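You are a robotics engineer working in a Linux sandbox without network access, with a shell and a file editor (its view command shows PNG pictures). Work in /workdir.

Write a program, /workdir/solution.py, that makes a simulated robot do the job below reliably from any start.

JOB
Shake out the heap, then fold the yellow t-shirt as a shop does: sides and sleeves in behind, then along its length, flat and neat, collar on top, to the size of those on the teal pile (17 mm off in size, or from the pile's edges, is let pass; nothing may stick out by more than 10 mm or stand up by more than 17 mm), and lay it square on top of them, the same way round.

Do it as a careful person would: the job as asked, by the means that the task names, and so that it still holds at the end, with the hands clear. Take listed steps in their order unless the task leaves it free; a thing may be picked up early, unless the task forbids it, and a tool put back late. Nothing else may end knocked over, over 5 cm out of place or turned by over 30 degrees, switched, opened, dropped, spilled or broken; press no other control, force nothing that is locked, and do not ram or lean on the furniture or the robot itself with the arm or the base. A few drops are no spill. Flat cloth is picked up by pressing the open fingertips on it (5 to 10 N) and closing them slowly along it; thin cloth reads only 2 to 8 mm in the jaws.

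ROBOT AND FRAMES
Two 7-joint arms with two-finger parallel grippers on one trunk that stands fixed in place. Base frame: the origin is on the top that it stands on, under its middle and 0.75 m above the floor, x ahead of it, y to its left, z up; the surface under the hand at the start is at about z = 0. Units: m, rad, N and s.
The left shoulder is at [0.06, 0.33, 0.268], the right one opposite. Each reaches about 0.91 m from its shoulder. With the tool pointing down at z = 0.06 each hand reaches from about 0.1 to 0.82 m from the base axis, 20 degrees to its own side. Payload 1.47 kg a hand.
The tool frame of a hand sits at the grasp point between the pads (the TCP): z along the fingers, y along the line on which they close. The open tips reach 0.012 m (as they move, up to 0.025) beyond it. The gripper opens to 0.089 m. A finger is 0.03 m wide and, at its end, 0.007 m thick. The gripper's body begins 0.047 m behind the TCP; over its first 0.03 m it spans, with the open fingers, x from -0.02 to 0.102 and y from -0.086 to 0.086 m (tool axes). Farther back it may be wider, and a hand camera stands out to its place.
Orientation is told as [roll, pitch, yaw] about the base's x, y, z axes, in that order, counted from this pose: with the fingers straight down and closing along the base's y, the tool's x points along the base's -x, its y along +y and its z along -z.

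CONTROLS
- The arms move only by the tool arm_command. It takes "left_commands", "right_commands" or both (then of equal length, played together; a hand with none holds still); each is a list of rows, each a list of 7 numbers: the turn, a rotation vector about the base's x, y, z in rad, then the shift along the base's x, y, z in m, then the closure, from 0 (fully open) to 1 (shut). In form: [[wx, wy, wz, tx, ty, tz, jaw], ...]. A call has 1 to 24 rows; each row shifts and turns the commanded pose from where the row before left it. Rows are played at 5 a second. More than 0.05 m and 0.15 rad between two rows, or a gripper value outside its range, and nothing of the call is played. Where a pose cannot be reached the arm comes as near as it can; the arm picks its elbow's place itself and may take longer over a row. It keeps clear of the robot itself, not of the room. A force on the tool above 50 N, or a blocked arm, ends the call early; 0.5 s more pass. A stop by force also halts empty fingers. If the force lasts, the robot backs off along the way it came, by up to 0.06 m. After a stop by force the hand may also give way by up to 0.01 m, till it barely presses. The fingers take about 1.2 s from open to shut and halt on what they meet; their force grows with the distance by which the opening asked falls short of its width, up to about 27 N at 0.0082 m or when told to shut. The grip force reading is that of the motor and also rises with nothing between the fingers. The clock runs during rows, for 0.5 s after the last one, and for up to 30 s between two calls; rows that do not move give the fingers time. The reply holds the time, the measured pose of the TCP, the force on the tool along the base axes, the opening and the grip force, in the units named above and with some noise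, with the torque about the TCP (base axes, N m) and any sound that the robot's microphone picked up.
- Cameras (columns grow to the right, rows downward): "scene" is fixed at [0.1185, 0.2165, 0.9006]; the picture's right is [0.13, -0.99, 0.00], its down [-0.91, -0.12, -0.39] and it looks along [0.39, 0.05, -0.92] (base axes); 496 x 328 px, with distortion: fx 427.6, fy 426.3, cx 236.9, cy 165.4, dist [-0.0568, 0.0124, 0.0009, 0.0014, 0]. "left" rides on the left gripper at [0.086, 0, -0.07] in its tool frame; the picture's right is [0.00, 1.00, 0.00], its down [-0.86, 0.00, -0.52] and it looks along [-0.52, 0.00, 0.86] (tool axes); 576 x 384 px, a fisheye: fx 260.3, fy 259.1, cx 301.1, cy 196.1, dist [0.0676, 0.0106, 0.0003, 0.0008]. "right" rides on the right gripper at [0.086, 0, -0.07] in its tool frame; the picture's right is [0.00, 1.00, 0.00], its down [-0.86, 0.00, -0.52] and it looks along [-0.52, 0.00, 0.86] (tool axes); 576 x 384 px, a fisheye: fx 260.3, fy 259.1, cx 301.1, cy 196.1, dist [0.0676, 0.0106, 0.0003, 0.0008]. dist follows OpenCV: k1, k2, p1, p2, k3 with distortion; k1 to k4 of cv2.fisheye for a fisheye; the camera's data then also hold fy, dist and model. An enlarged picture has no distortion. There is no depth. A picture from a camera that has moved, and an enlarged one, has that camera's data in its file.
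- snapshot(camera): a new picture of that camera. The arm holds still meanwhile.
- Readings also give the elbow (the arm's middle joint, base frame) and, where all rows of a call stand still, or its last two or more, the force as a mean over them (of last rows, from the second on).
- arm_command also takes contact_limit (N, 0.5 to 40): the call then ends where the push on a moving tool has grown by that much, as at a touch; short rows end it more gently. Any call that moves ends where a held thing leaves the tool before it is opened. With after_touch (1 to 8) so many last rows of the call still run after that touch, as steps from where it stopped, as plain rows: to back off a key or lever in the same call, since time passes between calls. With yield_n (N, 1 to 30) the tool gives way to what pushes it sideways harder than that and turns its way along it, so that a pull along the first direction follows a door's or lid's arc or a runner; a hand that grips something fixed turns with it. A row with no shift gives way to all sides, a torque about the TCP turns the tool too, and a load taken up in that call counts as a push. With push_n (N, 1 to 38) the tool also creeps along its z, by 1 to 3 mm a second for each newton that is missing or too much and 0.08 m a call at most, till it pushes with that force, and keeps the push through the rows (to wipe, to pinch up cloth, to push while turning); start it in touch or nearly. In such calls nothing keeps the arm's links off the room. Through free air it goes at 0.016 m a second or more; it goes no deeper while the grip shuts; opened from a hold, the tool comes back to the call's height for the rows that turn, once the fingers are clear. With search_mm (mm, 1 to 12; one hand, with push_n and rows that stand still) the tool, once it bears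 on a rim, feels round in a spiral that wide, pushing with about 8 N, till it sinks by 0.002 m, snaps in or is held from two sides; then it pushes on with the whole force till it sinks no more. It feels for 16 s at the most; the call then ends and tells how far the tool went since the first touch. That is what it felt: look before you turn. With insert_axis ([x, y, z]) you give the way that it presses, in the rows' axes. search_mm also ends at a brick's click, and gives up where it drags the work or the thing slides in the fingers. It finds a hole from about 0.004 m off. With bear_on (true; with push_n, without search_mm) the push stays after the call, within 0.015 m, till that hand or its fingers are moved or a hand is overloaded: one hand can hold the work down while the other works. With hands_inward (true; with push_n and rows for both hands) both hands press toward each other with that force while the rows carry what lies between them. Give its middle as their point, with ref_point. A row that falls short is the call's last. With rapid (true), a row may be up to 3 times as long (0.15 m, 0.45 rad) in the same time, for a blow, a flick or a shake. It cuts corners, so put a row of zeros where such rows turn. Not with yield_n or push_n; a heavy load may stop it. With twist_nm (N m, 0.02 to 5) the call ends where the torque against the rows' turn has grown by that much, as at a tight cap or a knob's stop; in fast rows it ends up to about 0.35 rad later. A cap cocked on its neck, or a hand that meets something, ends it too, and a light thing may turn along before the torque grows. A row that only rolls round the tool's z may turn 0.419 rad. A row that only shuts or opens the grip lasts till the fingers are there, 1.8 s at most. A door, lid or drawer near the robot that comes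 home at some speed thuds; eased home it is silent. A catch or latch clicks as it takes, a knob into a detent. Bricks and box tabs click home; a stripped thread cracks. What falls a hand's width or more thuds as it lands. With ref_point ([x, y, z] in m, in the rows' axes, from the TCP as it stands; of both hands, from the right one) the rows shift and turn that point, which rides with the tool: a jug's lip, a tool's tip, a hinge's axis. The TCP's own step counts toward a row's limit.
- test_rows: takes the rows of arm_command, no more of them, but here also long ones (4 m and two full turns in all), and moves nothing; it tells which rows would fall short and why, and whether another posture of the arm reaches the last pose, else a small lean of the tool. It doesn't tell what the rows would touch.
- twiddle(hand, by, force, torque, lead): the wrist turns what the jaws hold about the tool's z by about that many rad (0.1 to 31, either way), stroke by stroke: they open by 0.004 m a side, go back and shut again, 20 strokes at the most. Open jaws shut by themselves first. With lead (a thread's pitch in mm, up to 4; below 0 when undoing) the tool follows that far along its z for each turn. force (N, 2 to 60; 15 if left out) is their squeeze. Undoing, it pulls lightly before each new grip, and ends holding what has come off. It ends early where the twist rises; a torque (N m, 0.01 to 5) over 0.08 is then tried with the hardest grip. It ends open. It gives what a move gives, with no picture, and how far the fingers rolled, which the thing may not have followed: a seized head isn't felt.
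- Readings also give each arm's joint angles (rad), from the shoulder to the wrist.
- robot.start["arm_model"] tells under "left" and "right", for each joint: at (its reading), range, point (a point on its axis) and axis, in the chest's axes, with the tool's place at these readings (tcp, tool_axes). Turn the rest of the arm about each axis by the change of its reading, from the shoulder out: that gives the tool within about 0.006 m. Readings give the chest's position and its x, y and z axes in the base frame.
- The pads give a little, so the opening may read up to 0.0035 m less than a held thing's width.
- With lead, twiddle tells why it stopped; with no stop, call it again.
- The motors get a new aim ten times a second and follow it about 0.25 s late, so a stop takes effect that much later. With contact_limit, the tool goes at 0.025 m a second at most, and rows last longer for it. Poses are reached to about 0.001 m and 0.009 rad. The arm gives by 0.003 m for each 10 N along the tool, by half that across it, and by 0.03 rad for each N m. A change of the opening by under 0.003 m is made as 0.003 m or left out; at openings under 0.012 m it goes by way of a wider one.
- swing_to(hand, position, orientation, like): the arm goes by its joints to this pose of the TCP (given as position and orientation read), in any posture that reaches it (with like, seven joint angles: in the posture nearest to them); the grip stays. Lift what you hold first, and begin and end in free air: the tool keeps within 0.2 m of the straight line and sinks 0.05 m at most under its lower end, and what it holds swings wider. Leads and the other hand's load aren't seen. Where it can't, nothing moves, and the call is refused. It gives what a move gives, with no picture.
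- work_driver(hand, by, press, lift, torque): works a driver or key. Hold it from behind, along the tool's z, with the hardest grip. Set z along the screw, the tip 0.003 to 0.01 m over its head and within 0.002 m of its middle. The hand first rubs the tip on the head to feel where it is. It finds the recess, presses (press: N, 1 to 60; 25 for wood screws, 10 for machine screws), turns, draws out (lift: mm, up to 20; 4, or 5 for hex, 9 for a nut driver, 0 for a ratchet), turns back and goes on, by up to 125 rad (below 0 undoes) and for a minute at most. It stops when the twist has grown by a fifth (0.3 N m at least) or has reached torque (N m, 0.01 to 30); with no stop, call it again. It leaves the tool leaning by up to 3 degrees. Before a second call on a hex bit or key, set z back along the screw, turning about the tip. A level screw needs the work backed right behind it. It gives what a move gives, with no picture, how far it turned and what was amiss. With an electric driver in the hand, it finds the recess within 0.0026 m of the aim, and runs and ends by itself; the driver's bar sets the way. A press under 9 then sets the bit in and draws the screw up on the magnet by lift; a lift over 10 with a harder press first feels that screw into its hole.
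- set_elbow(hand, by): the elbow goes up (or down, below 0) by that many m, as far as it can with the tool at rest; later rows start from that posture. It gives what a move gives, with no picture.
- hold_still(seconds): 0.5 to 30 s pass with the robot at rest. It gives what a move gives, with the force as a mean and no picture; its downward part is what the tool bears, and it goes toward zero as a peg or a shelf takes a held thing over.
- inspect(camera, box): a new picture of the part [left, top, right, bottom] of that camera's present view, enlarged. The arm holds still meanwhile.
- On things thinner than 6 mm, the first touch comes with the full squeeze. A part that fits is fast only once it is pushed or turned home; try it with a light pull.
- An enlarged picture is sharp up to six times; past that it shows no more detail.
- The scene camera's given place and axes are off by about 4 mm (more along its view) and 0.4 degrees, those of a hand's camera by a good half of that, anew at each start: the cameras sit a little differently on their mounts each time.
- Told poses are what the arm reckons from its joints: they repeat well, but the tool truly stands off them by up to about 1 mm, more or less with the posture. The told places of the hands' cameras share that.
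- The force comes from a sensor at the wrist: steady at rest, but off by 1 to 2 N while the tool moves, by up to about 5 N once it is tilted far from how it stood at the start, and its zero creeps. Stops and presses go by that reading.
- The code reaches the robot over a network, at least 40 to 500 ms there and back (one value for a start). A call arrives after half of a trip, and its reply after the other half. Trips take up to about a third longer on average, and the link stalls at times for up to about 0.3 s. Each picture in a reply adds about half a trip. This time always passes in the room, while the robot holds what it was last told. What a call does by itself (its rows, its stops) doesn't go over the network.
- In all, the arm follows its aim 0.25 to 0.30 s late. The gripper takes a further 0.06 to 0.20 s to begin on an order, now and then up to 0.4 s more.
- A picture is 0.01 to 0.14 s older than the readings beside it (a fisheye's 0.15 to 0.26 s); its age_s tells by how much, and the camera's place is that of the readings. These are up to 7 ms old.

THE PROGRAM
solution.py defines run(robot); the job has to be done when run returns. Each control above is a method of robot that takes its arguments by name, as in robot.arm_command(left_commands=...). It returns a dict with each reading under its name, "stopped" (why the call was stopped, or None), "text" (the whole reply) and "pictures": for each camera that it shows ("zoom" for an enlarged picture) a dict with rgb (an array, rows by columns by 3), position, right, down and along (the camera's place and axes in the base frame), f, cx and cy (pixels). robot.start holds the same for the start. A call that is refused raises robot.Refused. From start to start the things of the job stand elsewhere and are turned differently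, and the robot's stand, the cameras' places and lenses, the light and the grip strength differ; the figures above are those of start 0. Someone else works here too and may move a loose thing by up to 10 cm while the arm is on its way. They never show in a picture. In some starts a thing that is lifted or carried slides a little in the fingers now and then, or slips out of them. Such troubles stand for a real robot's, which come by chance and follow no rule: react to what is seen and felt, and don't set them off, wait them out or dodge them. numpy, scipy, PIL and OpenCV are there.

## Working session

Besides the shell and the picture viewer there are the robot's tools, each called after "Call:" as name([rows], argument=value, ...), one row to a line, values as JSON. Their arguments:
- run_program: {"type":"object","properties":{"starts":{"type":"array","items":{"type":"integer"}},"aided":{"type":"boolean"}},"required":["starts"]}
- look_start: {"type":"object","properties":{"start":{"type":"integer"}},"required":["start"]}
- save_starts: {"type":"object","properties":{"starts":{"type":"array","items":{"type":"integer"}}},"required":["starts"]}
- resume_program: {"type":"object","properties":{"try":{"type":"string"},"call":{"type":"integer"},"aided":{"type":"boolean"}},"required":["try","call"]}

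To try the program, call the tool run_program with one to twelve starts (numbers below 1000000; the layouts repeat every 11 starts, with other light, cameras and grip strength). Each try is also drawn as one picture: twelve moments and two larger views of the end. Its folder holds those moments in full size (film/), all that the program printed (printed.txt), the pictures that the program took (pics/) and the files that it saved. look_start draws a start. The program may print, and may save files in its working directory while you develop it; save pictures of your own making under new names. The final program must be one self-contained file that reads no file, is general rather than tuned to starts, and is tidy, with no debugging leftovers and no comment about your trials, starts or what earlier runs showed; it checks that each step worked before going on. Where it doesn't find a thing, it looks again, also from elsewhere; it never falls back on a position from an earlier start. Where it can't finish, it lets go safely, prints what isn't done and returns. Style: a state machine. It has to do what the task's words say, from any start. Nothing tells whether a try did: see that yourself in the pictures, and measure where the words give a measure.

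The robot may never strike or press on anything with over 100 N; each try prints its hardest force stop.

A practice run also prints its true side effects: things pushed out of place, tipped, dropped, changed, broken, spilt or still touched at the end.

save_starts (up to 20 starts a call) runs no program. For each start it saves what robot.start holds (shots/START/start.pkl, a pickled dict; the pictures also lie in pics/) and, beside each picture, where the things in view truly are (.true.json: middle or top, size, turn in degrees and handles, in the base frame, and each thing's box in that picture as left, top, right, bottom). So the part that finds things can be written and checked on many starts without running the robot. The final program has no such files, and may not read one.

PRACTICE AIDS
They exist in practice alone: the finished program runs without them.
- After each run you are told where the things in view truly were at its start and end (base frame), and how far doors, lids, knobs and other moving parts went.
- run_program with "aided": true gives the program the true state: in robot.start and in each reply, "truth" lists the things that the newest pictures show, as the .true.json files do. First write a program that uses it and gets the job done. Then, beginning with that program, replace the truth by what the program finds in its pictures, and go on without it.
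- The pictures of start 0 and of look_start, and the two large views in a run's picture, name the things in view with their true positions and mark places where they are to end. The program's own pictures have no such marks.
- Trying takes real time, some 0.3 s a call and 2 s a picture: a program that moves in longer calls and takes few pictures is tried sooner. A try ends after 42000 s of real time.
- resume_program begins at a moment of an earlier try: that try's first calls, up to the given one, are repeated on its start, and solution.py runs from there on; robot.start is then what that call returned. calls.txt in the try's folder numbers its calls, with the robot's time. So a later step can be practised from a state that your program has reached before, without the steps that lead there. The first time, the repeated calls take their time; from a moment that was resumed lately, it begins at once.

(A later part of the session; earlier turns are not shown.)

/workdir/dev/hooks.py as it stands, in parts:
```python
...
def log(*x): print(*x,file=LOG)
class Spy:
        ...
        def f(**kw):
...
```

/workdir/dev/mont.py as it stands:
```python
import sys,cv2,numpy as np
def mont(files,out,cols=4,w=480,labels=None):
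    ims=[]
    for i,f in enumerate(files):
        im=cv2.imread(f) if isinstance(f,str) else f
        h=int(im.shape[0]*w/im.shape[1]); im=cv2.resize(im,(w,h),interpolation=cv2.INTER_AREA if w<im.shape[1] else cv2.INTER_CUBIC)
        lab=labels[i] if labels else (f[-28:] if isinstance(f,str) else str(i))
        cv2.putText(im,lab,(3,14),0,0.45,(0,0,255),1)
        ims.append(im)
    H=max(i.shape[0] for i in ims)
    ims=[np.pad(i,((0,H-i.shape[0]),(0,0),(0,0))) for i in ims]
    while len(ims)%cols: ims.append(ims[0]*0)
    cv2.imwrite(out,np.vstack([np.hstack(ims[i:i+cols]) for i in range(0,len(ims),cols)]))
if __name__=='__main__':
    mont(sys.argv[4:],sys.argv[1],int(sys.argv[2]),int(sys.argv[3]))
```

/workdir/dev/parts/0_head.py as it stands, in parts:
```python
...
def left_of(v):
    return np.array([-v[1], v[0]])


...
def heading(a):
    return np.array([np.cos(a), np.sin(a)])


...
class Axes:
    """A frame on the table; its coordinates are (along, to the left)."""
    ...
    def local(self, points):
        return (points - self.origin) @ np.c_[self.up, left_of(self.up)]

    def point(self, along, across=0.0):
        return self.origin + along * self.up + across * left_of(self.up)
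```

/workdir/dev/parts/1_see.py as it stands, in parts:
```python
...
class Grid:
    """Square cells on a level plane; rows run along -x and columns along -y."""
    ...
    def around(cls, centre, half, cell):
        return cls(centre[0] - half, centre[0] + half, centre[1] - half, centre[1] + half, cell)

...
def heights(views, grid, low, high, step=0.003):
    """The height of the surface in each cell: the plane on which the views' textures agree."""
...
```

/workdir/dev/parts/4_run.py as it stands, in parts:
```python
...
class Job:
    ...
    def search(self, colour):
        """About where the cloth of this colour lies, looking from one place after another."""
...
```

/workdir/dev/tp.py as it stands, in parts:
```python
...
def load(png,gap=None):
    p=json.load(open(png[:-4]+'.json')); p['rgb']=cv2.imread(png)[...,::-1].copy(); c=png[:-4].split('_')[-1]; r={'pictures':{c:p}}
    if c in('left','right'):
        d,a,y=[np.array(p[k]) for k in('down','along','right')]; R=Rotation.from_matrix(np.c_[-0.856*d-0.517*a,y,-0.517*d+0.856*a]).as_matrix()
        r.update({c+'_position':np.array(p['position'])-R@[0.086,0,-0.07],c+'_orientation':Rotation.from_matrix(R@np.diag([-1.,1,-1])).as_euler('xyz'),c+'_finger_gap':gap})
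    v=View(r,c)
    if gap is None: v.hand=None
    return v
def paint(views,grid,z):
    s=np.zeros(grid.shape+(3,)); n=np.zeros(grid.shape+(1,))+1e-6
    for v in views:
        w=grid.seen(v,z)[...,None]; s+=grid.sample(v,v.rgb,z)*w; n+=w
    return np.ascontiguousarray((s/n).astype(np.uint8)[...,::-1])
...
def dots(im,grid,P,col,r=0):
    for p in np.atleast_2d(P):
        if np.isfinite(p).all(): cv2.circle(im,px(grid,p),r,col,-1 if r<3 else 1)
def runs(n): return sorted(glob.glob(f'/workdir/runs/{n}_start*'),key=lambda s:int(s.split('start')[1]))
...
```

Call:
run_program(starts=[0,1,2,3,4,5,6,7,8,9,10,11], aided=true)

```text
start 0: the program ran to its end; ended at 261 s after 161 calls; force stops 0; side effects: none; picture: runs/014_start0/film.png
truly, at the start (base frame, m): yellow t-shirt middle [0.442, 0.291, 0.032], its own corners (two of the hem, then the upper outer ends) [[0.461, 0.368, 0.001], [0.447, 0.297, 0.001], [0.333, 0.273, 0.001], [0.532, 0.321, 0.001]], the middle of its top edge [0.396, 0.218, 0.005], 21% lying open; folded teal t-shirt middle [0.214, 0.06, 0.031], turned -91.0 degrees; folded teal t-shirt middle [0.218, 0.058, 0.01], turned -91.0 degrees
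truly, at the end (base frame, m): yellow t-shirt middle [0.197, 0.07, 0.058], its own corners (two of the hem, then the upper outer ends) [[0.288, 0.086, 0.053], [0.229, 0.083, 0.043], [0.211, 0.047, 0.055], [0.241, 0.034, 0.054]], the middle of its top edge [0.315, 0.051, 0.043], 29% lying open; folded teal t-shirt middle [0.214, 0.06, 0.031], turned -91.0 degrees; folded teal t-shirt middle [0.218, 0.058, 0.01], turned -91.0 degrees

start 1: the program ran to its end; ended at 298 s after 146 calls; force stops 0; side effects: none; picture: runs/014_start1/film.png
truly, at the start (base frame, m): yellow t-shirt middle [0.497, 0.276, 0.032], its own corners (two of the hem, then the upper outer ends) [[0.49, 0.355, 0.001], [0.501, 0.283, 0.001], [0.4, 0.224, 0.001], [0.573, 0.334, 0.001]], the middle of its top edge [0.477, 0.192, 0.005], 21% lying open; folded teal t-shirt middle [0.2, 0.134, 0.031], turned -78.0 degrees; folded teal t-shirt middle [0.206, 0.139, 0.01], turned -78.0 degrees
truly, at the end (base frame, m): yellow t-shirt middle [0.188, 0.097, 0.046], its own corners (two of the hem, then the upper outer ends) [[0.27, 0.008, 0.022], [0.21, -0.054, 0.014], [0.196, 0.101, 0.055], [0.134, 0.212, 0.009]], the middle of its top edge [0.285, 0.16, 0.043], 37% lying open; folded teal t-shirt middle [0.2, 0.134, 0.031], turned -78.0 degrees; folded teal t-shirt middle [0.206, 0.139, 0.01], turned -78.0 degrees; green tea towel middle [0.339, -0.809, 0.021], its own corners [[0.424, -0.912, 0.007], [0.305, -0.827, 0.001], [0.237, -0.726, 0.035], [0.452, -0.847, 0.018]], 19% lying open

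start 2: the program ran to its end; ended at 245 s after 156 calls; force stops 0; side effects: none; picture: runs/014_start2/film.png
truly, at the start (base frame, m): yellow t-shirt middle [0.495, 0.302, 0.032], its own corners (two of the hem, then the upper outer ends) [[0.503, 0.381, 0.001], [0.499, 0.308, 0.001], [0.389, 0.269, 0.001], [0.579, 0.343, 0.001]], the middle of its top edge [0.459, 0.223, 0.005], 21% lying open; folded teal t-shirt middle [0.206, 0.067, 0.031], turned -76.0 degrees; folded teal t-shirt middle [0.212, 0.071, 0.01], turned -76.0 degrees
truly, at the end (base frame, m): yellow t-shirt middle [0.197, 0.064, 0.053], its own corners (two of the hem, then the upper outer ends) [[0.279, 0.14, 0.047], [0.285, 0.039, 0.048], [0.225, 0.101, 0.046], [0.231, 0.056, 0.062]], the middle of its top edge [0.313, 0.084, 0.043], 29% lying open; folded teal t-shirt middle [0.206, 0.067, 0.031], turned -76.0 degrees; folded teal t-shirt middle [0.212, 0.071, 0.01], turned -76.0 degrees; green tea towel middle [0.339, -0.809, 0.021], its own corners [[0.424, -0.912, 0.007], [0.305, -0.827, 0.001], [0.237, -0.726, 0.035], [0.452, -0.847, 0.018]], 19% lying open

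start 3: the program ran to its end; ended at 270 s after 142 calls; force stops 0; side effects: none; picture: runs/014_start3/film.png
truly, at the start (base frame, m): yellow t-shirt middle [0.467, 0.27, 0.032], its own corners (two of the hem, then the upper outer ends) [[0.433, 0.342, 0.001], [0.468, 0.277, 0.001], [0.393, 0.187, 0.001], [0.518, 0.349, 0.001]], the middle of its top edge [0.477, 0.183, 0.005], 20% lying open; letter tray middle [0.625, 0.29, 0.614], turned -90.0 degrees; folded teal t-shirt middle [0.21, 0.049, 0.031], turned -60.0 degrees; folded teal t-shirt middle [0.214, 0.046, 0.01], turned -60.0 degrees
truly, at the end (base frame, m): yellow t-shirt middle [0.19, 0.05, 0.061], its own corners (two of the hem, then the upper outer ends) [[0.245, 0.096, 0.049], [0.158, 0.081, 0.043], [0.198, 0.036, 0.072], [0.24, 0.039, 0.052]], the middle of its top edge [0.278, 0.086, 0.043], 25% lying open; folded teal t-shirt middle [0.21, 0.049, 0.031], turned -60.0 degrees; folded teal t-shirt middle [0.214, 0.046, 0.01], turned -60.0 degrees; green tea towel middle [0.338, -0.809, 0.021], its own corners [[0.424, -0.912, 0.007], [0.305, -0.827, 0.001], [0.236, -0.726, 0.035], [0.451, -0.847, 0.018]], 19% lying open

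start 4: the program ran to its end; ended at 277 s after 155 calls; force stops 1, the hardest at 50 N; side effects: none; picture: runs/014_start4/film.png
truly, at the start (base frame, m): yellow t-shirt middle [0.501, 0.291, 0.032], its own corners (two of the hem, then the upper outer ends) [[0.516, 0.369, 0.001], [0.506, 0.296, 0.001], [0.394, 0.267, 0.001], [0.589, 0.325, 0.001]], the middle of its top edge [0.459, 0.215, 0.005], 21% lying open; folded teal t-shirt middle [0.235, 0.075, 0.031], turned -57.0 degrees; folded teal t-shirt middle [0.238, 0.073, 0.01], turned -57.0 degrees
truly, at the end (base frame, m): yellow t-shirt middle [0.228, 0.076, 0.054], its own corners (two of the hem, then the upper outer ends) [[0.281, 0.152, 0.057], [0.315, 0.073, 0.048], [0.246, 0.115, 0.059], [0.292, 0.095, 0.054]], the middle of its top edge [0.3, 0.111, 0.044], 28% lying open; folded teal t-shirt middle [0.235, 0.075, 0.031], turned -56.0 degrees; folded teal t-shirt middle [0.238, 0.073, 0.01], turned -57.0 degrees; green tea towel middle [0.338, -0.809, 0.021], its own corners [[0.424, -0.912, 0.007], [0.305, -0.827, 0.001], [0.236, -0.726, 0.035], [0.451, -0.847, 0.018]], 19% lying open

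start 5: the program ran to its end; ended at 234 s after 137 calls; force stops 0; side effects: none; picture: runs/014_start5/film.png
truly, at the start (base frame, m): yellow t-shirt middle [0.502, 0.26, 0.032], its own corners (two of the hem, then the upper outer ends) [[0.527, 0.335, 0.001], [0.507, 0.265, 0.001], [0.392, 0.251, 0.001], [0.593, 0.282, 0.001]], the middle of its top edge [0.449, 0.191, 0.005], 20% lying open; folded teal t-shirt middle [0.228, 0.081, 0.031], turned -90.0 degrees; folded teal t-shirt middle [0.233, 0.08, 0.01], turned -90.0 degrees; letter e tile middle [0.575, 0.388, 0.626], turned -90.0 degrees; letter a tile middle [0.575, 0.339, 0.626], turned -90.0 degrees; letter k tile middle [0.625, 0.388, 0.626], turned 90.0 degrees; letter o tile middle [0.625, 0.339, 0.626], turned -90.0 degrees; letter tray middle [0.625, 0.29, 0.614], turned -90.0 degrees
truly, at the end (base frame, m): yellow t-shirt middle [0.212, 0.065, 0.05], its own corners (two of the hem, then the upper outer ends) [[0.241, -0.025, 0.027], [0.292, -0.015, 0.033], [0.304, 0.037, 0.059], [0.192, 0.251, 0.012]], the middle of its top edge [0.322, 0.112, 0.043], 38% lying open; folded teal t-shirt middle [0.228, 0.081, 0.031], turned -90.0 degrees; folded teal t-shirt middle [0.233, 0.08, 0.01], turned -90.0 degrees

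start 6: the program ran to its end; ended at 294 s after 156 calls; force stops 0; side effects: none; picture: runs/014_start6/film.png
truly, at the start (base frame, m): yellow t-shirt middle [0.441, 0.341, 0.032], its own corners (two of the hem, then the upper outer ends) [[0.449, 0.419, 0.001], [0.445, 0.347, 0.001], [0.335, 0.308, 0.001], [0.525, 0.382, 0.001]], the middle of its top edge [0.405, 0.261, 0.005], 21% lying open; folded teal t-shirt middle [0.199, 0.102, 0.031], turned -101.0 degrees; folded teal t-shirt middle [0.203, 0.093, 0.01], turned -101.0 degrees; cookie stamp block middle [0.575, 0.07, 0.632], turned -90.0 degrees; letter tray middle [0.575, 0.34, 0.614], turned -90.0 degrees; letter v tile middle [0.525, 0.242, 0.626], turned -90.0 degrees
truly, at the end (base frame, m): yellow t-shirt middle [0.175, 0.114, 0.056], its own corners (two of the hem, then the upper outer ends) [[0.27, 0.143, 0.051], [0.215, 0.122, 0.049], [0.208, 0.065, 0.046], [0.18, 0.1, 0.063]], the middle of its top edge [0.28, 0.095, 0.043], 31% lying open; folded teal t-shirt middle [0.199, 0.102, 0.031], turned -101.0 degrees; folded teal t-shirt middle [0.203, 0.093, 0.01], turned -101.0 degrees

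start 7: the program ran to its end; ended at 220 s after 142 calls; force stops 0; side effects: none; picture: runs/014_start7/film.png
truly, at the start (base frame, m): yellow t-shirt middle [0.52, 0.322, 0.032], its own corners (two of the hem, then the upper outer ends) [[0.505, 0.4, 0.001], [0.522, 0.329, 0.001], [0.428, 0.261, 0.001], [0.589, 0.387, 0.001]], the middle of its top edge [0.508, 0.236, 0.005], 20% lying open; cookie stamp block middle [0.625, 0.02, 0.632], turned -90.0 degrees; folded teal t-shirt middle [0.214, 0.094, 0.031], turned -76.0 degrees; folded teal t-shirt middle [0.219, 0.098, 0.01], turned -76.0 degrees; letter tray middle [0.625, 0.29, 0.614], turned -90.0 degrees
truly, at the end (base frame, m): yellow t-shirt middle [0.193, 0.04, 0.048], its own corners (two of the hem, then the upper outer ends) [[0.251, -0.045, 0.013], [0.198, -0.116, 0.006], [0.183, 0.019, 0.056], [0.189, 0.067, 0.051]], the middle of its top edge [0.278, 0.104, 0.043], 33% lying open; folded teal t-shirt middle [0.214, 0.094, 0.031], turned -76.0 degrees; folded teal t-shirt middle [0.219, 0.098, 0.01], turned -76.0 degrees; green tea towel middle [0.338, -0.809, 0.021], its own corners [[0.424, -0.912, 0.007], [0.305, -0.827, 0.001], [0.236, -0.726, 0.035], [0.451, -0.847, 0.018]], 19% lying open

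start 8: the program ran to its end; ended at 288 s after 159 calls; force stops 0; side effects: none; picture: runs/014_start8/film.png
truly, at the start (base frame, m): yellow t-shirt middle [0.46, 0.289, 0.032], its own corners (two of the hem, then the upper outer ends) [[0.453, 0.368, 0.001], [0.464, 0.296, 0.001], [0.363, 0.237, 0.001], [0.536, 0.347, 0.001]], the middle of its top edge [0.44, 0.205, 0.005], 21% lying open; folded teal t-shirt middle [0.2, 0.062, 0.031], turned -76.0 degrees; folded teal t-shirt middle [0.206, 0.066, 0.01], turned -76.0 degrees
truly, at the end (base frame, m): yellow t-shirt middle [0.17, 0.069, 0.053], its own corners (two of the hem, then the upper outer ends) [[0.248, 0.152, 0.046], [0.17, 0.123, 0.046], [0.209, -0.056, 0.038], [0.173, 0.093, 0.05]], the middle of its top edge [0.287, 0.117, 0.043], 32% lying open; folded teal t-shirt middle [0.211, 0.05, 0.031], turned -71.0 degrees; folded teal t-shirt middle [0.208, 0.062, 0.01], turned -74.0 degrees; green tea towel middle [0.339, -0.809, 0.021], its own corners [[0.424, -0.912, 0.007], [0.305, -0.827, 0.001], [0.237, -0.726, 0.035], [0.452, -0.847, 0.018]], 19% lying open

start 9: the program ran to its end; ended at 223 s after 143 calls; force stops 0; side effects: none; picture: runs/014_start9/film.png
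truly, at the start (base frame, m): yellow t-shirt middle [0.498, 0.285, 0.032], its own corners (two of the hem, then the upper outer ends) [[0.499, 0.364, 0.001], [0.502, 0.291, 0.001], [0.396, 0.242, 0.001], [0.578, 0.334, 0.001]], the middle of its top edge [0.47, 0.202, 0.005], 20% lying open; folded teal t-shirt middle [0.229, 0.044, 0.031], turned -79.0 degrees; folded teal t-shirt middle [0.235, 0.049, 0.01], turned -79.0 degrees
truly, at the end (base frame, m): yellow t-shirt middle [0.225, 0.044, 0.054], its own corners (two of the hem, then the upper outer ends) [[0.301, 0.09, 0.045], [0.311, 0.005, 0.046], [0.262, 0.065, 0.054], [0.285, 0.021, 0.063]], the middle of its top edge [0.332, 0.067, 0.043], 29% lying open; folded teal t-shirt middle [0.229, 0.044, 0.031], turned -79.0 degrees; folded teal t-shirt middle [0.235, 0.049, 0.01], turned -79.0 degrees; green tea towel middle [0.339, -0.809, 0.021], its own corners [[0.424, -0.912, 0.007], [0.305, -0.827, 0.001], [0.237, -0.726, 0.035], [0.452, -0.847, 0.018]], 19% lying open

start 10: the program ran to its end; ended at 263 s after 160 calls; force stops 0; side effects: none; picture: runs/014_start10/film.png
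truly, at the start (base frame, m): yellow t-shirt middle [0.51, 0.271, 0.032], its own corners (two of the hem, then the upper outer ends) [[0.51, 0.35, 0.001], [0.514, 0.277, 0.001], [0.409, 0.226, 0.001], [0.59, 0.321, 0.001]], the middle of its top edge [0.483, 0.188, 0.005], 21% lying open; folded teal t-shirt middle [0.258, 0.041, 0.031], turned -121.0 degrees; folded teal t-shirt middle [0.258, 0.042, 0.01], turned -121.0 degrees
truly, at the end (base frame, m): yellow t-shirt middle [0.237, 0.067, 0.058], its own corners (two of the hem, then the upper outer ends) [[0.33, 0.066, 0.048], [0.268, 0.12, 0.045], [0.229, 0.033, 0.05], [0.266, 0.058, 0.051]], the middle of its top edge [0.298, 0.014, 0.043], 29% lying open; folded teal t-shirt middle [0.258, 0.041, 0.031], turned -121.0 degrees; folded teal t-shirt middle [0.258, 0.042, 0.01], turned -121.0 degrees

start 11: the program ran to its end; ended at 230 s after 133 calls; force stops 0; side effects: none; picture: runs/014_start11/film.png
truly, at the start (base frame, m): yellow t-shirt middle [0.442, 0.292, 0.032], its own corners (two of the hem, then the upper outer ends) [[0.461, 0.369, 0.001], [0.447, 0.297, 0.001], [0.333, 0.274, 0.001], [0.532, 0.321, 0.001]], the middle of its top edge [0.395, 0.218, 0.005], 21% lying open; letter v tile middle [0.575, 0.192, 0.626], turned -90.0 degrees; folded teal t-shirt middle [0.214, 0.06, 0.031], turned -91.0 degrees; folded teal t-shirt middle [0.218, 0.058, 0.01], turned -91.0 degrees; letter tray middle [0.625, 0.29, 0.614], turned -90.0 degrees
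truly, at the end (base frame, m): yellow t-shirt middle [0.193, 0.078, 0.061], its own corners (two of the hem, then the upper outer ends) [[0.265, 0.069, 0.047], [0.171, 0.147, 0.042], [0.203, 0.105, 0.072], [0.227, 0.013, 0.055]], the middle of its top edge [0.261, 0.053, 0.043], 22% lying open; folded teal t-shirt middle [0.214, 0.06, 0.031], turned -91.0 degrees; folded teal t-shirt middle [0.218, 0.058, 0.01], turned -91.0 degrees
```

```bash
cd /workdir; cat >> dev/tp.py <<'EOF'
import re
def sets(d):
    """[(tag, camera, [views], [following log lines])] for each levelled set of views in a run"""
    F=sorted(f for f in glob.glob(d+'/pics/*.png') if not f.split('/')[-1].startswith('000')); out=[]; cur=[]; k=0
    for l in open(d+'/log.txt'):
        if l.startswith('PIC'): w=l.split(); cur.append((w[2],w[3],F[k],None if w[4]=='None' else float(w[4]))); k+=1
        elif l.startswith('LEVEL'):
            w=l.split(); n=int(w[2]) if len(w)>2 else 3; V=[load(c[2],c[3]) for c in cur[-n:]]
            for v in V: v.position[2]+=float(w[1])
            out.append((cur[-1][0],cur[-1][1],V,[])); cur=[]
        elif out and not l.startswith('['): out[-1][3].append(l)
    return out
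class RGrid(Grid):
    """a grid along given axes"""
    def __init__(s,ax,l,w,cell): s.ax=ax; Grid.__init__(s,-l,l,-w,w,cell)
    def to_table(s,c): p=Grid.to_table(s,c); return s.ax.origin+p[...,:1]*s.ax.up+p[...,1:]*left_of(s.ax.up)
_px=px
def px(g,p): return _px(g,g.ax.local(np.asarray(p)[:2]) if hasattr(g,'ax') else p)
def boxof(lines,tag=''):
    for l in lines:
        m=re.match(r'BOX '+tag+r'.*?\[(-?\d+), (-?\d+)\] (\S+)',l)
        if m: return Axes(np.array([int(m[1]),int(m[2])])/1e3,heading(float(m[3])))
def truth(lines):
    for l in lines:
        m=re.search(r'TRUTH.*?(\[\[.*?\]\]) neck (\[.*?\]) top (\S+)',l)
        if m: return np.array(eval(m[1])+[eval(m[2])]),float(m[3])
def cmap(H,lo,hi): return cv2.applyColorMap(np.clip((H-lo)/(hi-lo)*255,0,255).astype(np.uint8),cv2.COLORMAP_TURBO)
EOF
cat > dev/sv.py <<'EOF'
"""sv.py RUN tag [h] [starts]: orthoviews of a stage (h: with height maps)"""
from tp import *
run,tag=sys.argv[1:3]; hm='h' in sys.argv[3:]; only=[a for a in sys.argv[3:] if a.isdigit()]; ims=[]; lab=[]
for d in runs(run):
    n=d.split('start')[1]
    if only and n not in only: continue
    S=sets(d)
    for k,(t,c,V,L) in enumerate(S):
        if t!=tag: continue
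        z=0.004; ax=boxof(L); base=0
        if t.startswith('end'): ax=[boxof(s[3]) for s in S[:k] if s[0].startswith('pile') and boxof(s[3])][-1]; z=0.055; g=RGrid(ax,0.165,0.14,0.001); base=0.036
        elif t=='length': g=RGrid(ax,0.25,0.14,0.0012); z=0.012
        elif t=='place': g=RGrid(ax,0.165,0.14,0.001); z=0.02
        elif t=='shake': g=Grid.around(V[1].position,0.2,0.001)
        else: g=Grid(0.18,0.72,-0.57,0.0,0.0015)
        im=paint(V[1:2] if t in('place','end','end2') else V,g,z); T_=truth(L)
        if T_:
            for p,col in zip(T_[0],[(0,0,255),(0,0,255),(255,0,0),(255,0,0),(0,160,0)]): dots(im,g,p,col,4)
        if t in('place','end','end2','length'):
            for s in(-1,1):
                cv2.line(im,px(g,ax.point(-.3,s*.0945)),px(g,ax.point(.3,s*.0945)),(255,255,255),1)
                if t!='length': cv2.line(im,px(g,ax.point(s*.1145,-.3)),px(g,ax.point(s*.1145,.3)),(255,255,255),1)
        ims.append(im); lab.append(n+(' top %.0f'%(T_[1]*1e3-(42 if base else 0)) if T_ else ''))
        if hm: ims.append(cmap(heights(V,g,base-0.01,base+0.07,0.002),base,base+0.05)); lab.append('')
n=len(ims); cols=min(n,6 if n<=12 else 8); mont(ims,'view/a.png',cols,min(1500//cols,420),lab)
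EOF
python3 dev/sv.py 014 sides; cp view/a.png view/b.png;  python3 dev/sv.py 014 length; grep -h 'TEXT\|not flat' runs/014_start*/log.txt | cut -c1-200
```

```text
   TEXT left joints allow a turn about the tool's z of: [4.538, -2.618] right joints allow a turn about the tool's z of: [4.189, -4.363] stopped in row 5 (left hand): the force on the tool changed by 
   TEXT left joints allow a turn about the tool's z of: [2.269, -5.236] right joints allow a turn about the tool's z of: [4.538, -3.84] stopped in row 1 (right hand): the force on the tool changed by 
   TEXT the right wrist leant on something, up to 56 N hardest press of base, trunk or arm so far: 51 N stops so far: 1 stopped (right hand): the arm was blocked (hand on something outside); the comma
   TEXT left joints allow a turn about the tool's z of: [4.538, -2.618] right joints allow a turn about the tool's z of: [4.189, -4.363] stopped in row 5 (left hand): the force on the tool changed by 
   TEXT left joints allow a turn about the tool's z of: [2.269, -5.236] right joints allow a turn about the tool's z of: [4.538, -3.84] stopped in row 1 (right hand): the force on the tool changed by 
   TEXT the right wrist leant on something, up to 31 N hardest press of base, trunk or arm so far: 31 N stops so far: 1 stopped (right hand): the arm was blocked (hand on something outside); the comma
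   TEXT left joints allow a turn about the tool's z of: [6.109, -2.618] right joints allow a turn about the tool's z of: [4.189, -4.363] stopped in row 5 (left hand): the force on the tool changed by 
   TEXT left joints allow a turn about the tool's z of: [2.269, -4.712] right joints allow a turn about the tool's z of: [4.538, -3.84] stopped in row 1 (left hand): the force on the tool changed by a
   TEXT the right wrist leant on something, up to 76 N stops so far: 1 stopped (right hand): the arm was blocked (hand on something outside); the commanded pose is now the measured one
   TEXT left joints allow a turn about the tool's z of: [4.538, -2.618] right joints allow a turn about the tool's z of: [4.189, -4.363] stopped in row 5 (left hand): the force on the tool changed by 
   TEXT left joints allow a turn about the tool's z of: [2.269, -4.712] right joints allow a turn about the tool's z of: [4.538, -3.84] stopped in row 1 (right hand): the force on the tool changed by 
   TEXT the right wrist leant on something, up to 43 N hardest press of base, trunk or arm so far: 42 N stops so far: 1 stopped (right hand): the arm was blocked (hand on something outside); the comma
   TEXT left joints allow a turn about the tool's z of: [4.712, -2.618] right joints allow a turn about the tool's z of: [4.189, -4.538] stopped in row 4 (right hand): the force on the tool changed by
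   TEXT left joints allow a turn about the tool's z of: [2.269, -4.712] right joints allow a turn about the tool's z of: [4.538, -3.84] stopped in row 1 (left hand): the force on the tool changed by a
   TEXT the right wrist leant on something, up to 50 N hardest press of base, trunk or arm so far: 49 N stops so far: 1 stopped (right hand): the arm was blocked (hand on something outside); the comma
   TEXT left joints allow a turn about the tool's z of: [4.538, -2.618] right joints allow a turn about the tool's z of: [4.189, -4.363] stopped in row 5 (left hand): the force on the tool changed by 
   TEXT left joints allow a turn about the tool's z of: [2.269, -4.712] right joints allow a turn about the tool's z of: [4.538, -3.84] stopped in row 1 (right hand): the force on the tool changed by 
   TEXT the right wrist leant on something, up to 47 N hardest press of base, trunk or arm so far: 46 N stops so far: 1 stopped (right hand): the arm was blocked (hand on something outside); the comma
   TEXT left joints allow a turn about the tool's z of: [6.109, -2.618] right joints allow a turn about the tool's z of: [4.363, -4.363] stopped in row 5 (left hand): the force on the tool changed by 
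   TEXT left joints allow a turn about the tool's z of: [2.269, -4.712] right joints allow a turn about the tool's z of: [4.538, -3.84] stopped in row 1 (left hand): the force on the tool changed by a
   TEXT the right wrist leant on something, up to 12 N stops so far: 1, the hardest at 50 N stopped (right hand): the force on the tool passed its limit at 50 N (the readings are from after the stop);
   TEXT left joints allow a turn about the tool's z of: [6.109, -2.618] right joints allow a turn about the tool's z of: [4.189, -4.363] stopped in row 5 (left hand): the force on the tool changed by 
   TEXT left joints allow a turn about the tool's z of: [2.269, -4.712] right joints allow a turn about the tool's z of: [4.538, -3.84] stopped in row 1 (left hand): the force on the tool changed by a
   TEXT the right wrist leant on something, up to 43 N hardest press of base, trunk or arm so far: 42 N stops so far: 1 stopped (right hand): the arm was blocked (hand on something outside); the comma
   TEXT left joints allow a turn about the tool's z of: [4.538, -2.618] right joints allow a turn about the tool's z of: [4.189, -4.363] stopped in row 5 (right hand): the force on the tool changed by
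   TEXT left joints allow a turn about the tool's z of: [2.269, -4.712] right joints allow a turn about the tool's z of: [4.538, -3.84] stopped in row 1 (left hand): the force on the tool changed by a
   TEXT the right wrist leant on something, up to 50 N stops so far: 1 stopped (right hand): the arm was blocked (hand on something outside); the commanded pose is now the measured one
   TEXT left joints allow a turn about the tool's z of: [6.109, -2.618] right joints allow a turn about the tool's z of: [4.189, -4.363] stopped in row 5 (left hand): the force on the tool changed by 
   TEXT left joints allow a turn about the tool's z of: [2.269, -4.712] right joints allow a turn about the tool's z of: [4.538, -3.84] stopped in row 1 (right hand): the force on the tool changed by 
   TEXT the right wrist leant on something, up to 33 N hardest press of base, trunk or arm so far: 32 N stops so far: 1 stopped (right hand): the arm was blocked (hand on something outside); the comma
   TEXT left joints allow a turn about the tool's z of: [4.538, -2.618] right joints allow a turn about the tool's z of: [4.363, -4.363] stopped in row 5 (left hand): the force on the tool changed by 
   TEXT left joints allow a turn about the tool's z of: [2.269, -4.712] right joints allow a turn about the tool's z of: [4.538, -3.84] stopped in row 1 (right hand): the force on the tool changed by 
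   TEXT the right wrist leant on something, up to 43 N stops so far: 1 stopped (right hand): the arm was blocked (hand on something outside); the commanded pose is now the measured one
   TEXT left joints allow a turn about the tool's z of: [4.538, -2.618] right joints allow a turn about the tool's z of: [4.189, -4.363] stopped in row 5 (left hand): the force on the tool changed by 
   TEXT left joints allow a turn about the tool's z of: [2.269, -4.712] right joints allow a turn about the tool's z of: [4.538, -3.84] stopped in row 1 (right hand): the force on the tool changed by 
   TEXT the right wrist leant on something, up to 55 N hardest press of base, trunk or arm so far: 52 N stops so far: 1 stopped (right hand): the arm was blocked (hand on something outside); the comma
```

View /workdir/view/b.png

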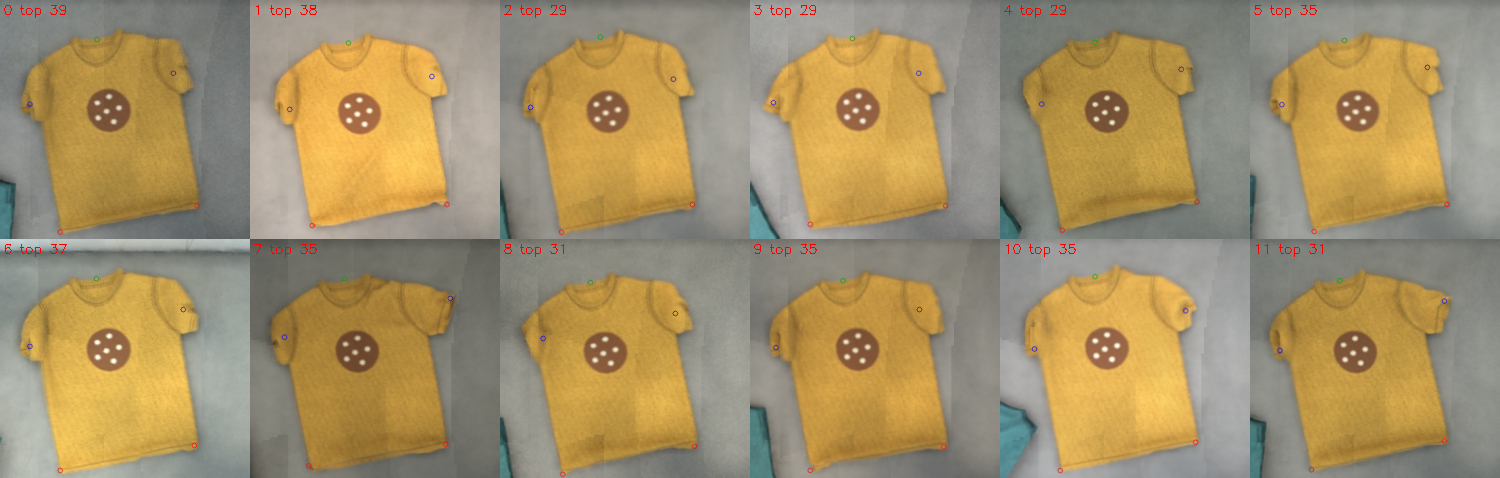

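View /workdir/view/a.png

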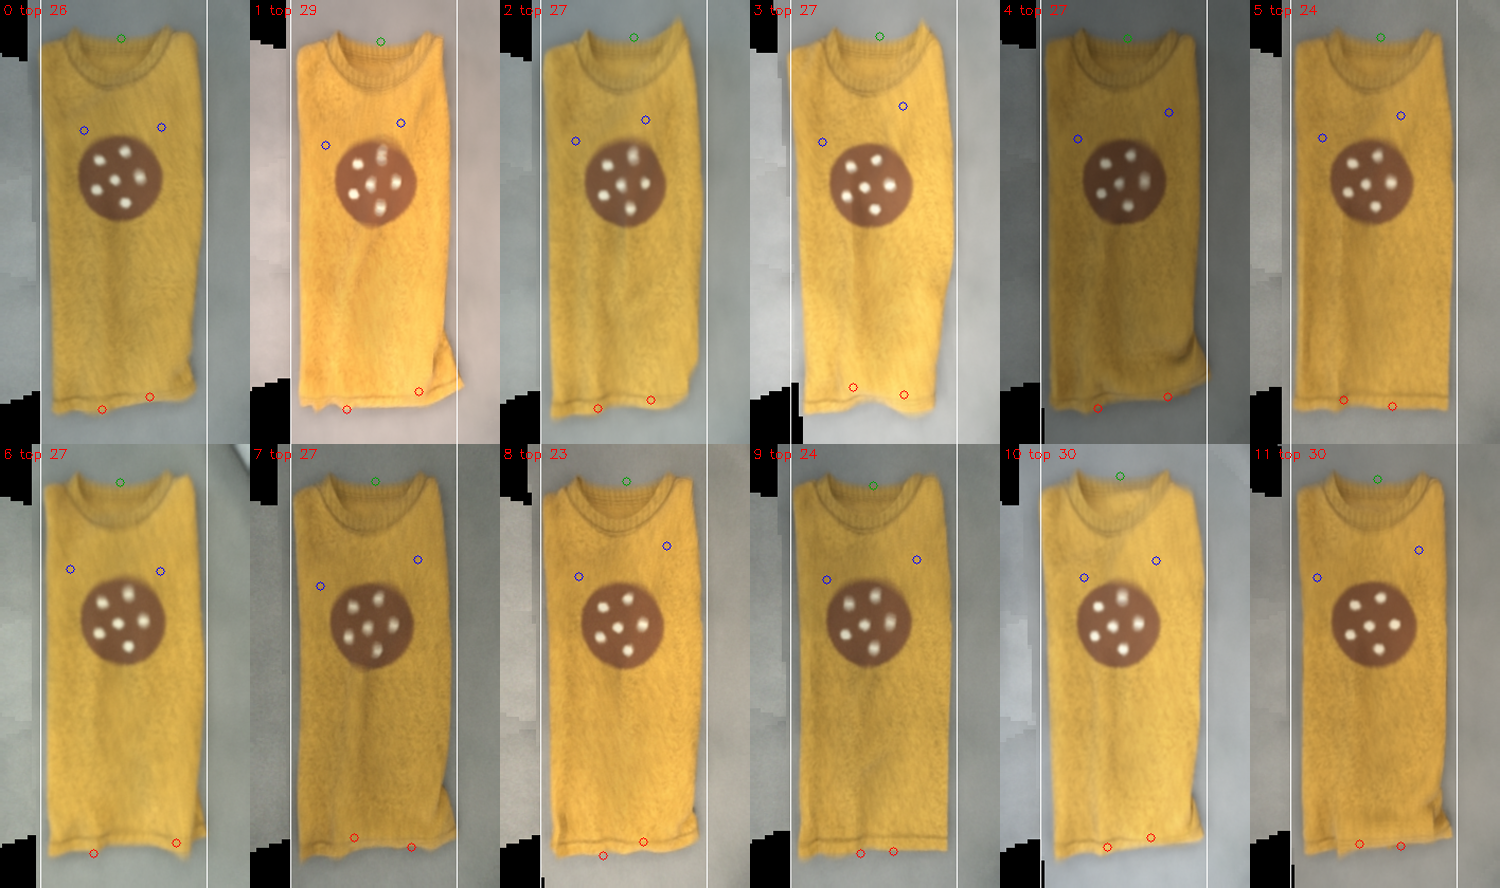

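```bash
cd /workdir; grep -B2 -A1 'leant' runs/014_start0/log.txt | cut -c1-250; grep -B1 'changed by' runs/014_start0/log.txt | sed 's/.*stopped in/stopped in/' | cut -c1-250; python3 dev/sv.py 014 place; cp view/a.png view/b.png;  python3 dev/sv.py 014 end
```

```text
[2857s t=153.4 #88] length swing_to 7 l [0.47, 0.2, 0.204] f[-0.3, 0.1, 0.3] g0.0888 r [0.52, -0.479, 0.205] f[-0.3, 0.2, 0.0] g0.0888 q [0.18, -0.1, 0.13, 2.22, 0.02, 1.02, -1.8] [1.51, -0.8, -1.49, 1.97, -0.83, 1.36, -0.76]
[2869s t=155.5 #89] length swing_to 7 l [0.47, 0.2, 0.205] f[-0.4, 0.4, 0.1] g0.0888 r [0.511, -0.475, 0.32] f[-0.5, -0.1, 0.6] g0.0888 q [0.18, -0.1, 0.12, 2.22, 0.02, 1.02, -1.8] [0.46, -0.22, -0.67, 2.01, -0.25, 1.13, -1.19]
   TEXT the right wrist leant on something, up to 56 N hardest press of base, trunk or arm so far: 51 N stops so far: 1 stopped (right hand): the arm was blocked (hand on something outside); the commanded pose is now the measured one
[2880s t=157.7 #90] length arm_command 7 l [0.347, -0.233, 0.215] f[-0.9, 0.0, -0.4] g0.0888 r [0.504, -0.473, 0.316] f[-0.2, -0.1, 0.2] g0.0888 q [0.78, 0.44, 0.45, 1.6, -0.42, 0.97, 0.86] [0.36, -0.47, -0.57, 2.34, -0.52, 0.76, -0.99]
[ 768s t=64.9 #44] shake arm_command 5 l [0.362, 0.277, 0.413] f[-0.4, -1.7, -0.4] g0.0032 r [0.363, -0.216, 0.413] f[-0.2, 1.8, 0.0] g0.0040 q [2.26, 1.03, -2.64, 2.2, 0.58, 1.61, 1.14] [0.88, -0.75, -0.25, 2.19, -0.36, 1.44, 0.44]
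stopped in row 5 (left hand): the force on the tool changed by as much as was asked; the commanded pose now lies on the row's line, as far along as the tool got
--
[2508s t=140.3 #84] sides arm_command 1 l [0.479, 0.068, 0.389] f[-2.4, -2.3, -1.1] g0.0036 r [0.28, -0.284, 0.39] f[1.2, 2.5, 0.0] g0.0032 q [0.97, -0.36, -0.33, 2.13, -0.27, 0.84, -1.34] [1.04, -1.09, -0.17, 2.39, -0.55, 1.75, -0.22]
stopped in row 1 (right hand): the force on the tool changed by as much as was asked; the commanded pose now lies on the row's line, as far along as the tool got
```

View /workdir/view/b.png

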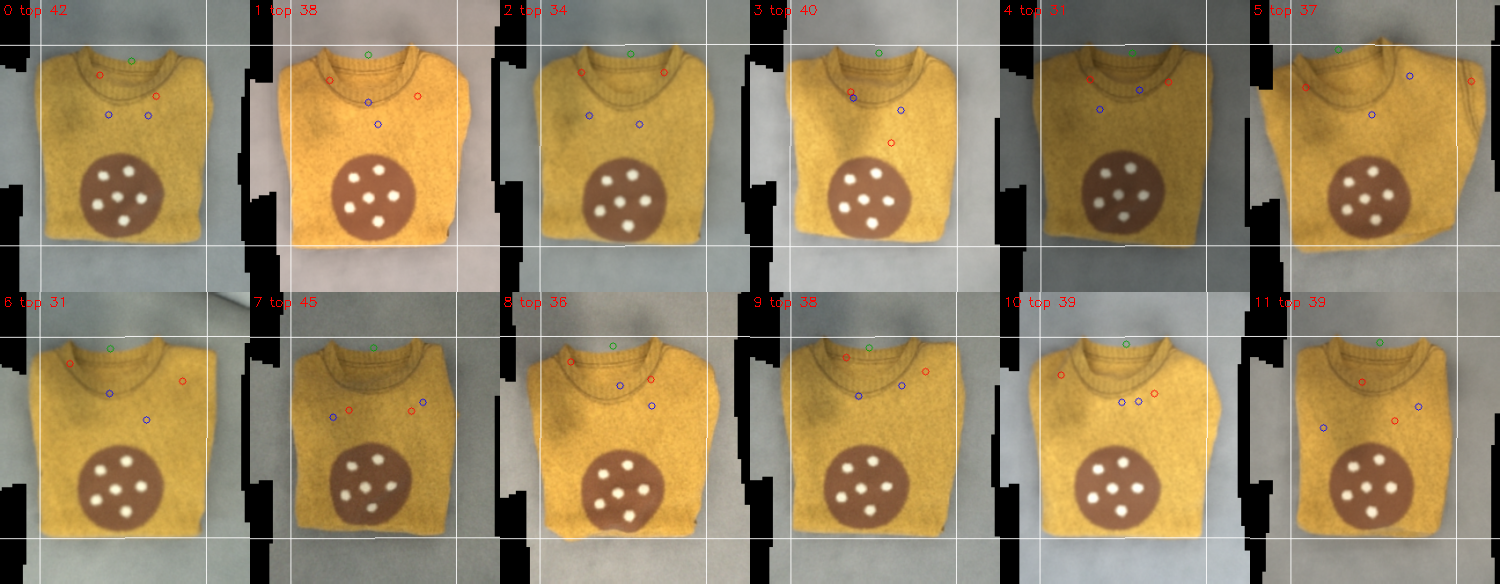

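View /workdir/view/a.png

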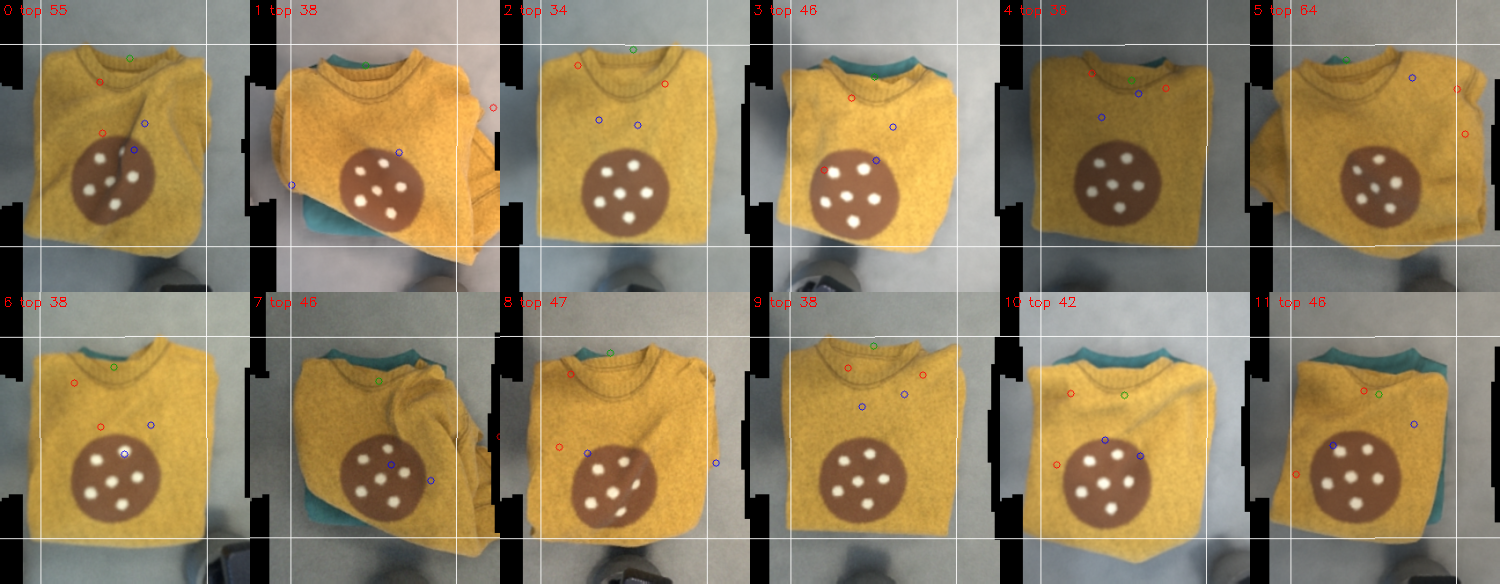

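```bash
cd /workdir; python3 dev/sv.py 014 place h 0 2 3 4 6 9; cp view/a.png view/b.png; python3 dev/sv.py 014 end h 2 4 9; cp view/a.png view/c.png; python3 dev/sv.py 014 end2 h 2 4 6; cp view/a.png view/d.png;  python3 dev/sv.py 014 length h 2 4 9; python3 -c "
import cv2,numpy as np
cv2.imwrite('view/a.png',np.vstack([cv2.imread('view/%s.png'%k) for k in 'cda']))"; for s in 2 4 9 0 6 10; do echo $s $(grep 'TRUTH S4' runs/014_start$s/log.txt | cut -c12-200); grep '^\[.*place arm' runs/014_start$s/log.txt | tail -4 | head -3| sed 's/ q .*//; s/.*place arm_command//' | tr '\n' ' ' | sed 's/\[0\.[^]]*\]//g'; echo; done
```

```text
2 [[0.54, -0.106, 0.02], [0.578, -0.192, 0.006], [0.499, -0.135, 0.005], [0.513, -0.191, 0.024]] neck [0.582, -0.149, 0.004] top 0.034 open 0.29
 12 l  f[-0.1, 1.0, 5.8] g0.0078 r  f[-0.7, -1.5, 4.9] g0.0070  17 l  f g0.0052 r  f g0.0063  9 l  f[-0.5, -0.1, 0.7] g0.0052 r  f g0.0063 
4 [[0.547, -0.114, 0.021], [0.582, -0.195, 0.006], [0.521, -0.138, 0.007], [0.56, -0.169, 0.011]] neck [0.594, -0.144, 0.002] top 0.031 open 0.29
 12 l  f[-0.4, -0.7, 3.9] g0.0097 r  f[-0.8, -0.9, 5.4] g0.0086  16 l  f g0.0090 r  f g0.0082  10 l  f[-0.2, -0.4, 0.7] g0.0086 r  f[-1.2, 0.3, 1.3] g0.0082 
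9 [[0.562, -0.111, 0.005], [0.586, -0.199, 0.009], [0.528, -0.143, 0.011], [0.56, -0.182, 0.018]] neck [0.583, -0.13, 0.002] top 0.038 open 0.3
 12 l  f[-0.1, -0.8, 3.4] g0.0085 r  f[-1.3, -0.1, 3.7] g0.0073  17 l  f g0.0080 r  f[-0.1, -0.1, -0.7] g0.0065  9 l  f[-0.1, 0.2, 0.2] g0.0075 r  f g0.0065 
0 [[0.551, -0.121, 0.011], [0.558, -0.189, 0.005], [0.515, -0.15, 0.016], [0.534, -0.19, 0.026]] neck [0.581, -0.146, 0.002] top 0.042 open 0.29
 12 l  f[-0.4, -0.1, 3.6] g0.0060 r  f[-0.6, 0.9, 2.2] g0.0056  18 l  f[-0.4, -0.5, -0.5] g0.0056 r  f[-0.2, 0.1, -0.1] g0.0048  9 l  f g0.0056 r  f[-0.4, 0.5, -0.2] g0.0044 
6 [[0.55, -0.091, 0.005], [0.581, -0.217, 0.004], [0.536, -0.146, 0.005], [0.525, -0.196, 0.022]] neck [0.583, -0.127, 0.002] top 0.031 open 0.3
 12 l  f[-0.4, 3.3, 4.5] g0.0064 r  f[1.4, -3.2, 6.4] g0.0048  21 l  f[-0.3, -0.9, -1.0] g0.0040 r  f g0.0040  10 l  f[-0.2, -0.2, -0.3] g0.0040 r  f[-0.3, 0.0, -0.1] g0.0040 
10 [[0.536, -0.087, 0.002], [0.558, -0.193, 0.007], [0.534, -0.163, 0.013], [0.542, -0.18, 0.027]] neck [0.597, -0.141, 0.002] top 0.039 open 0.3
 12 l  f g0.0080 r  f g0.0044  18 l  f[-0.2, -0.5, -0.5] g0.0071 r  f g0.0044  10 l  f[-0.1, 0.1, 0.6] g0.0071 r  f g0.0040 
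```

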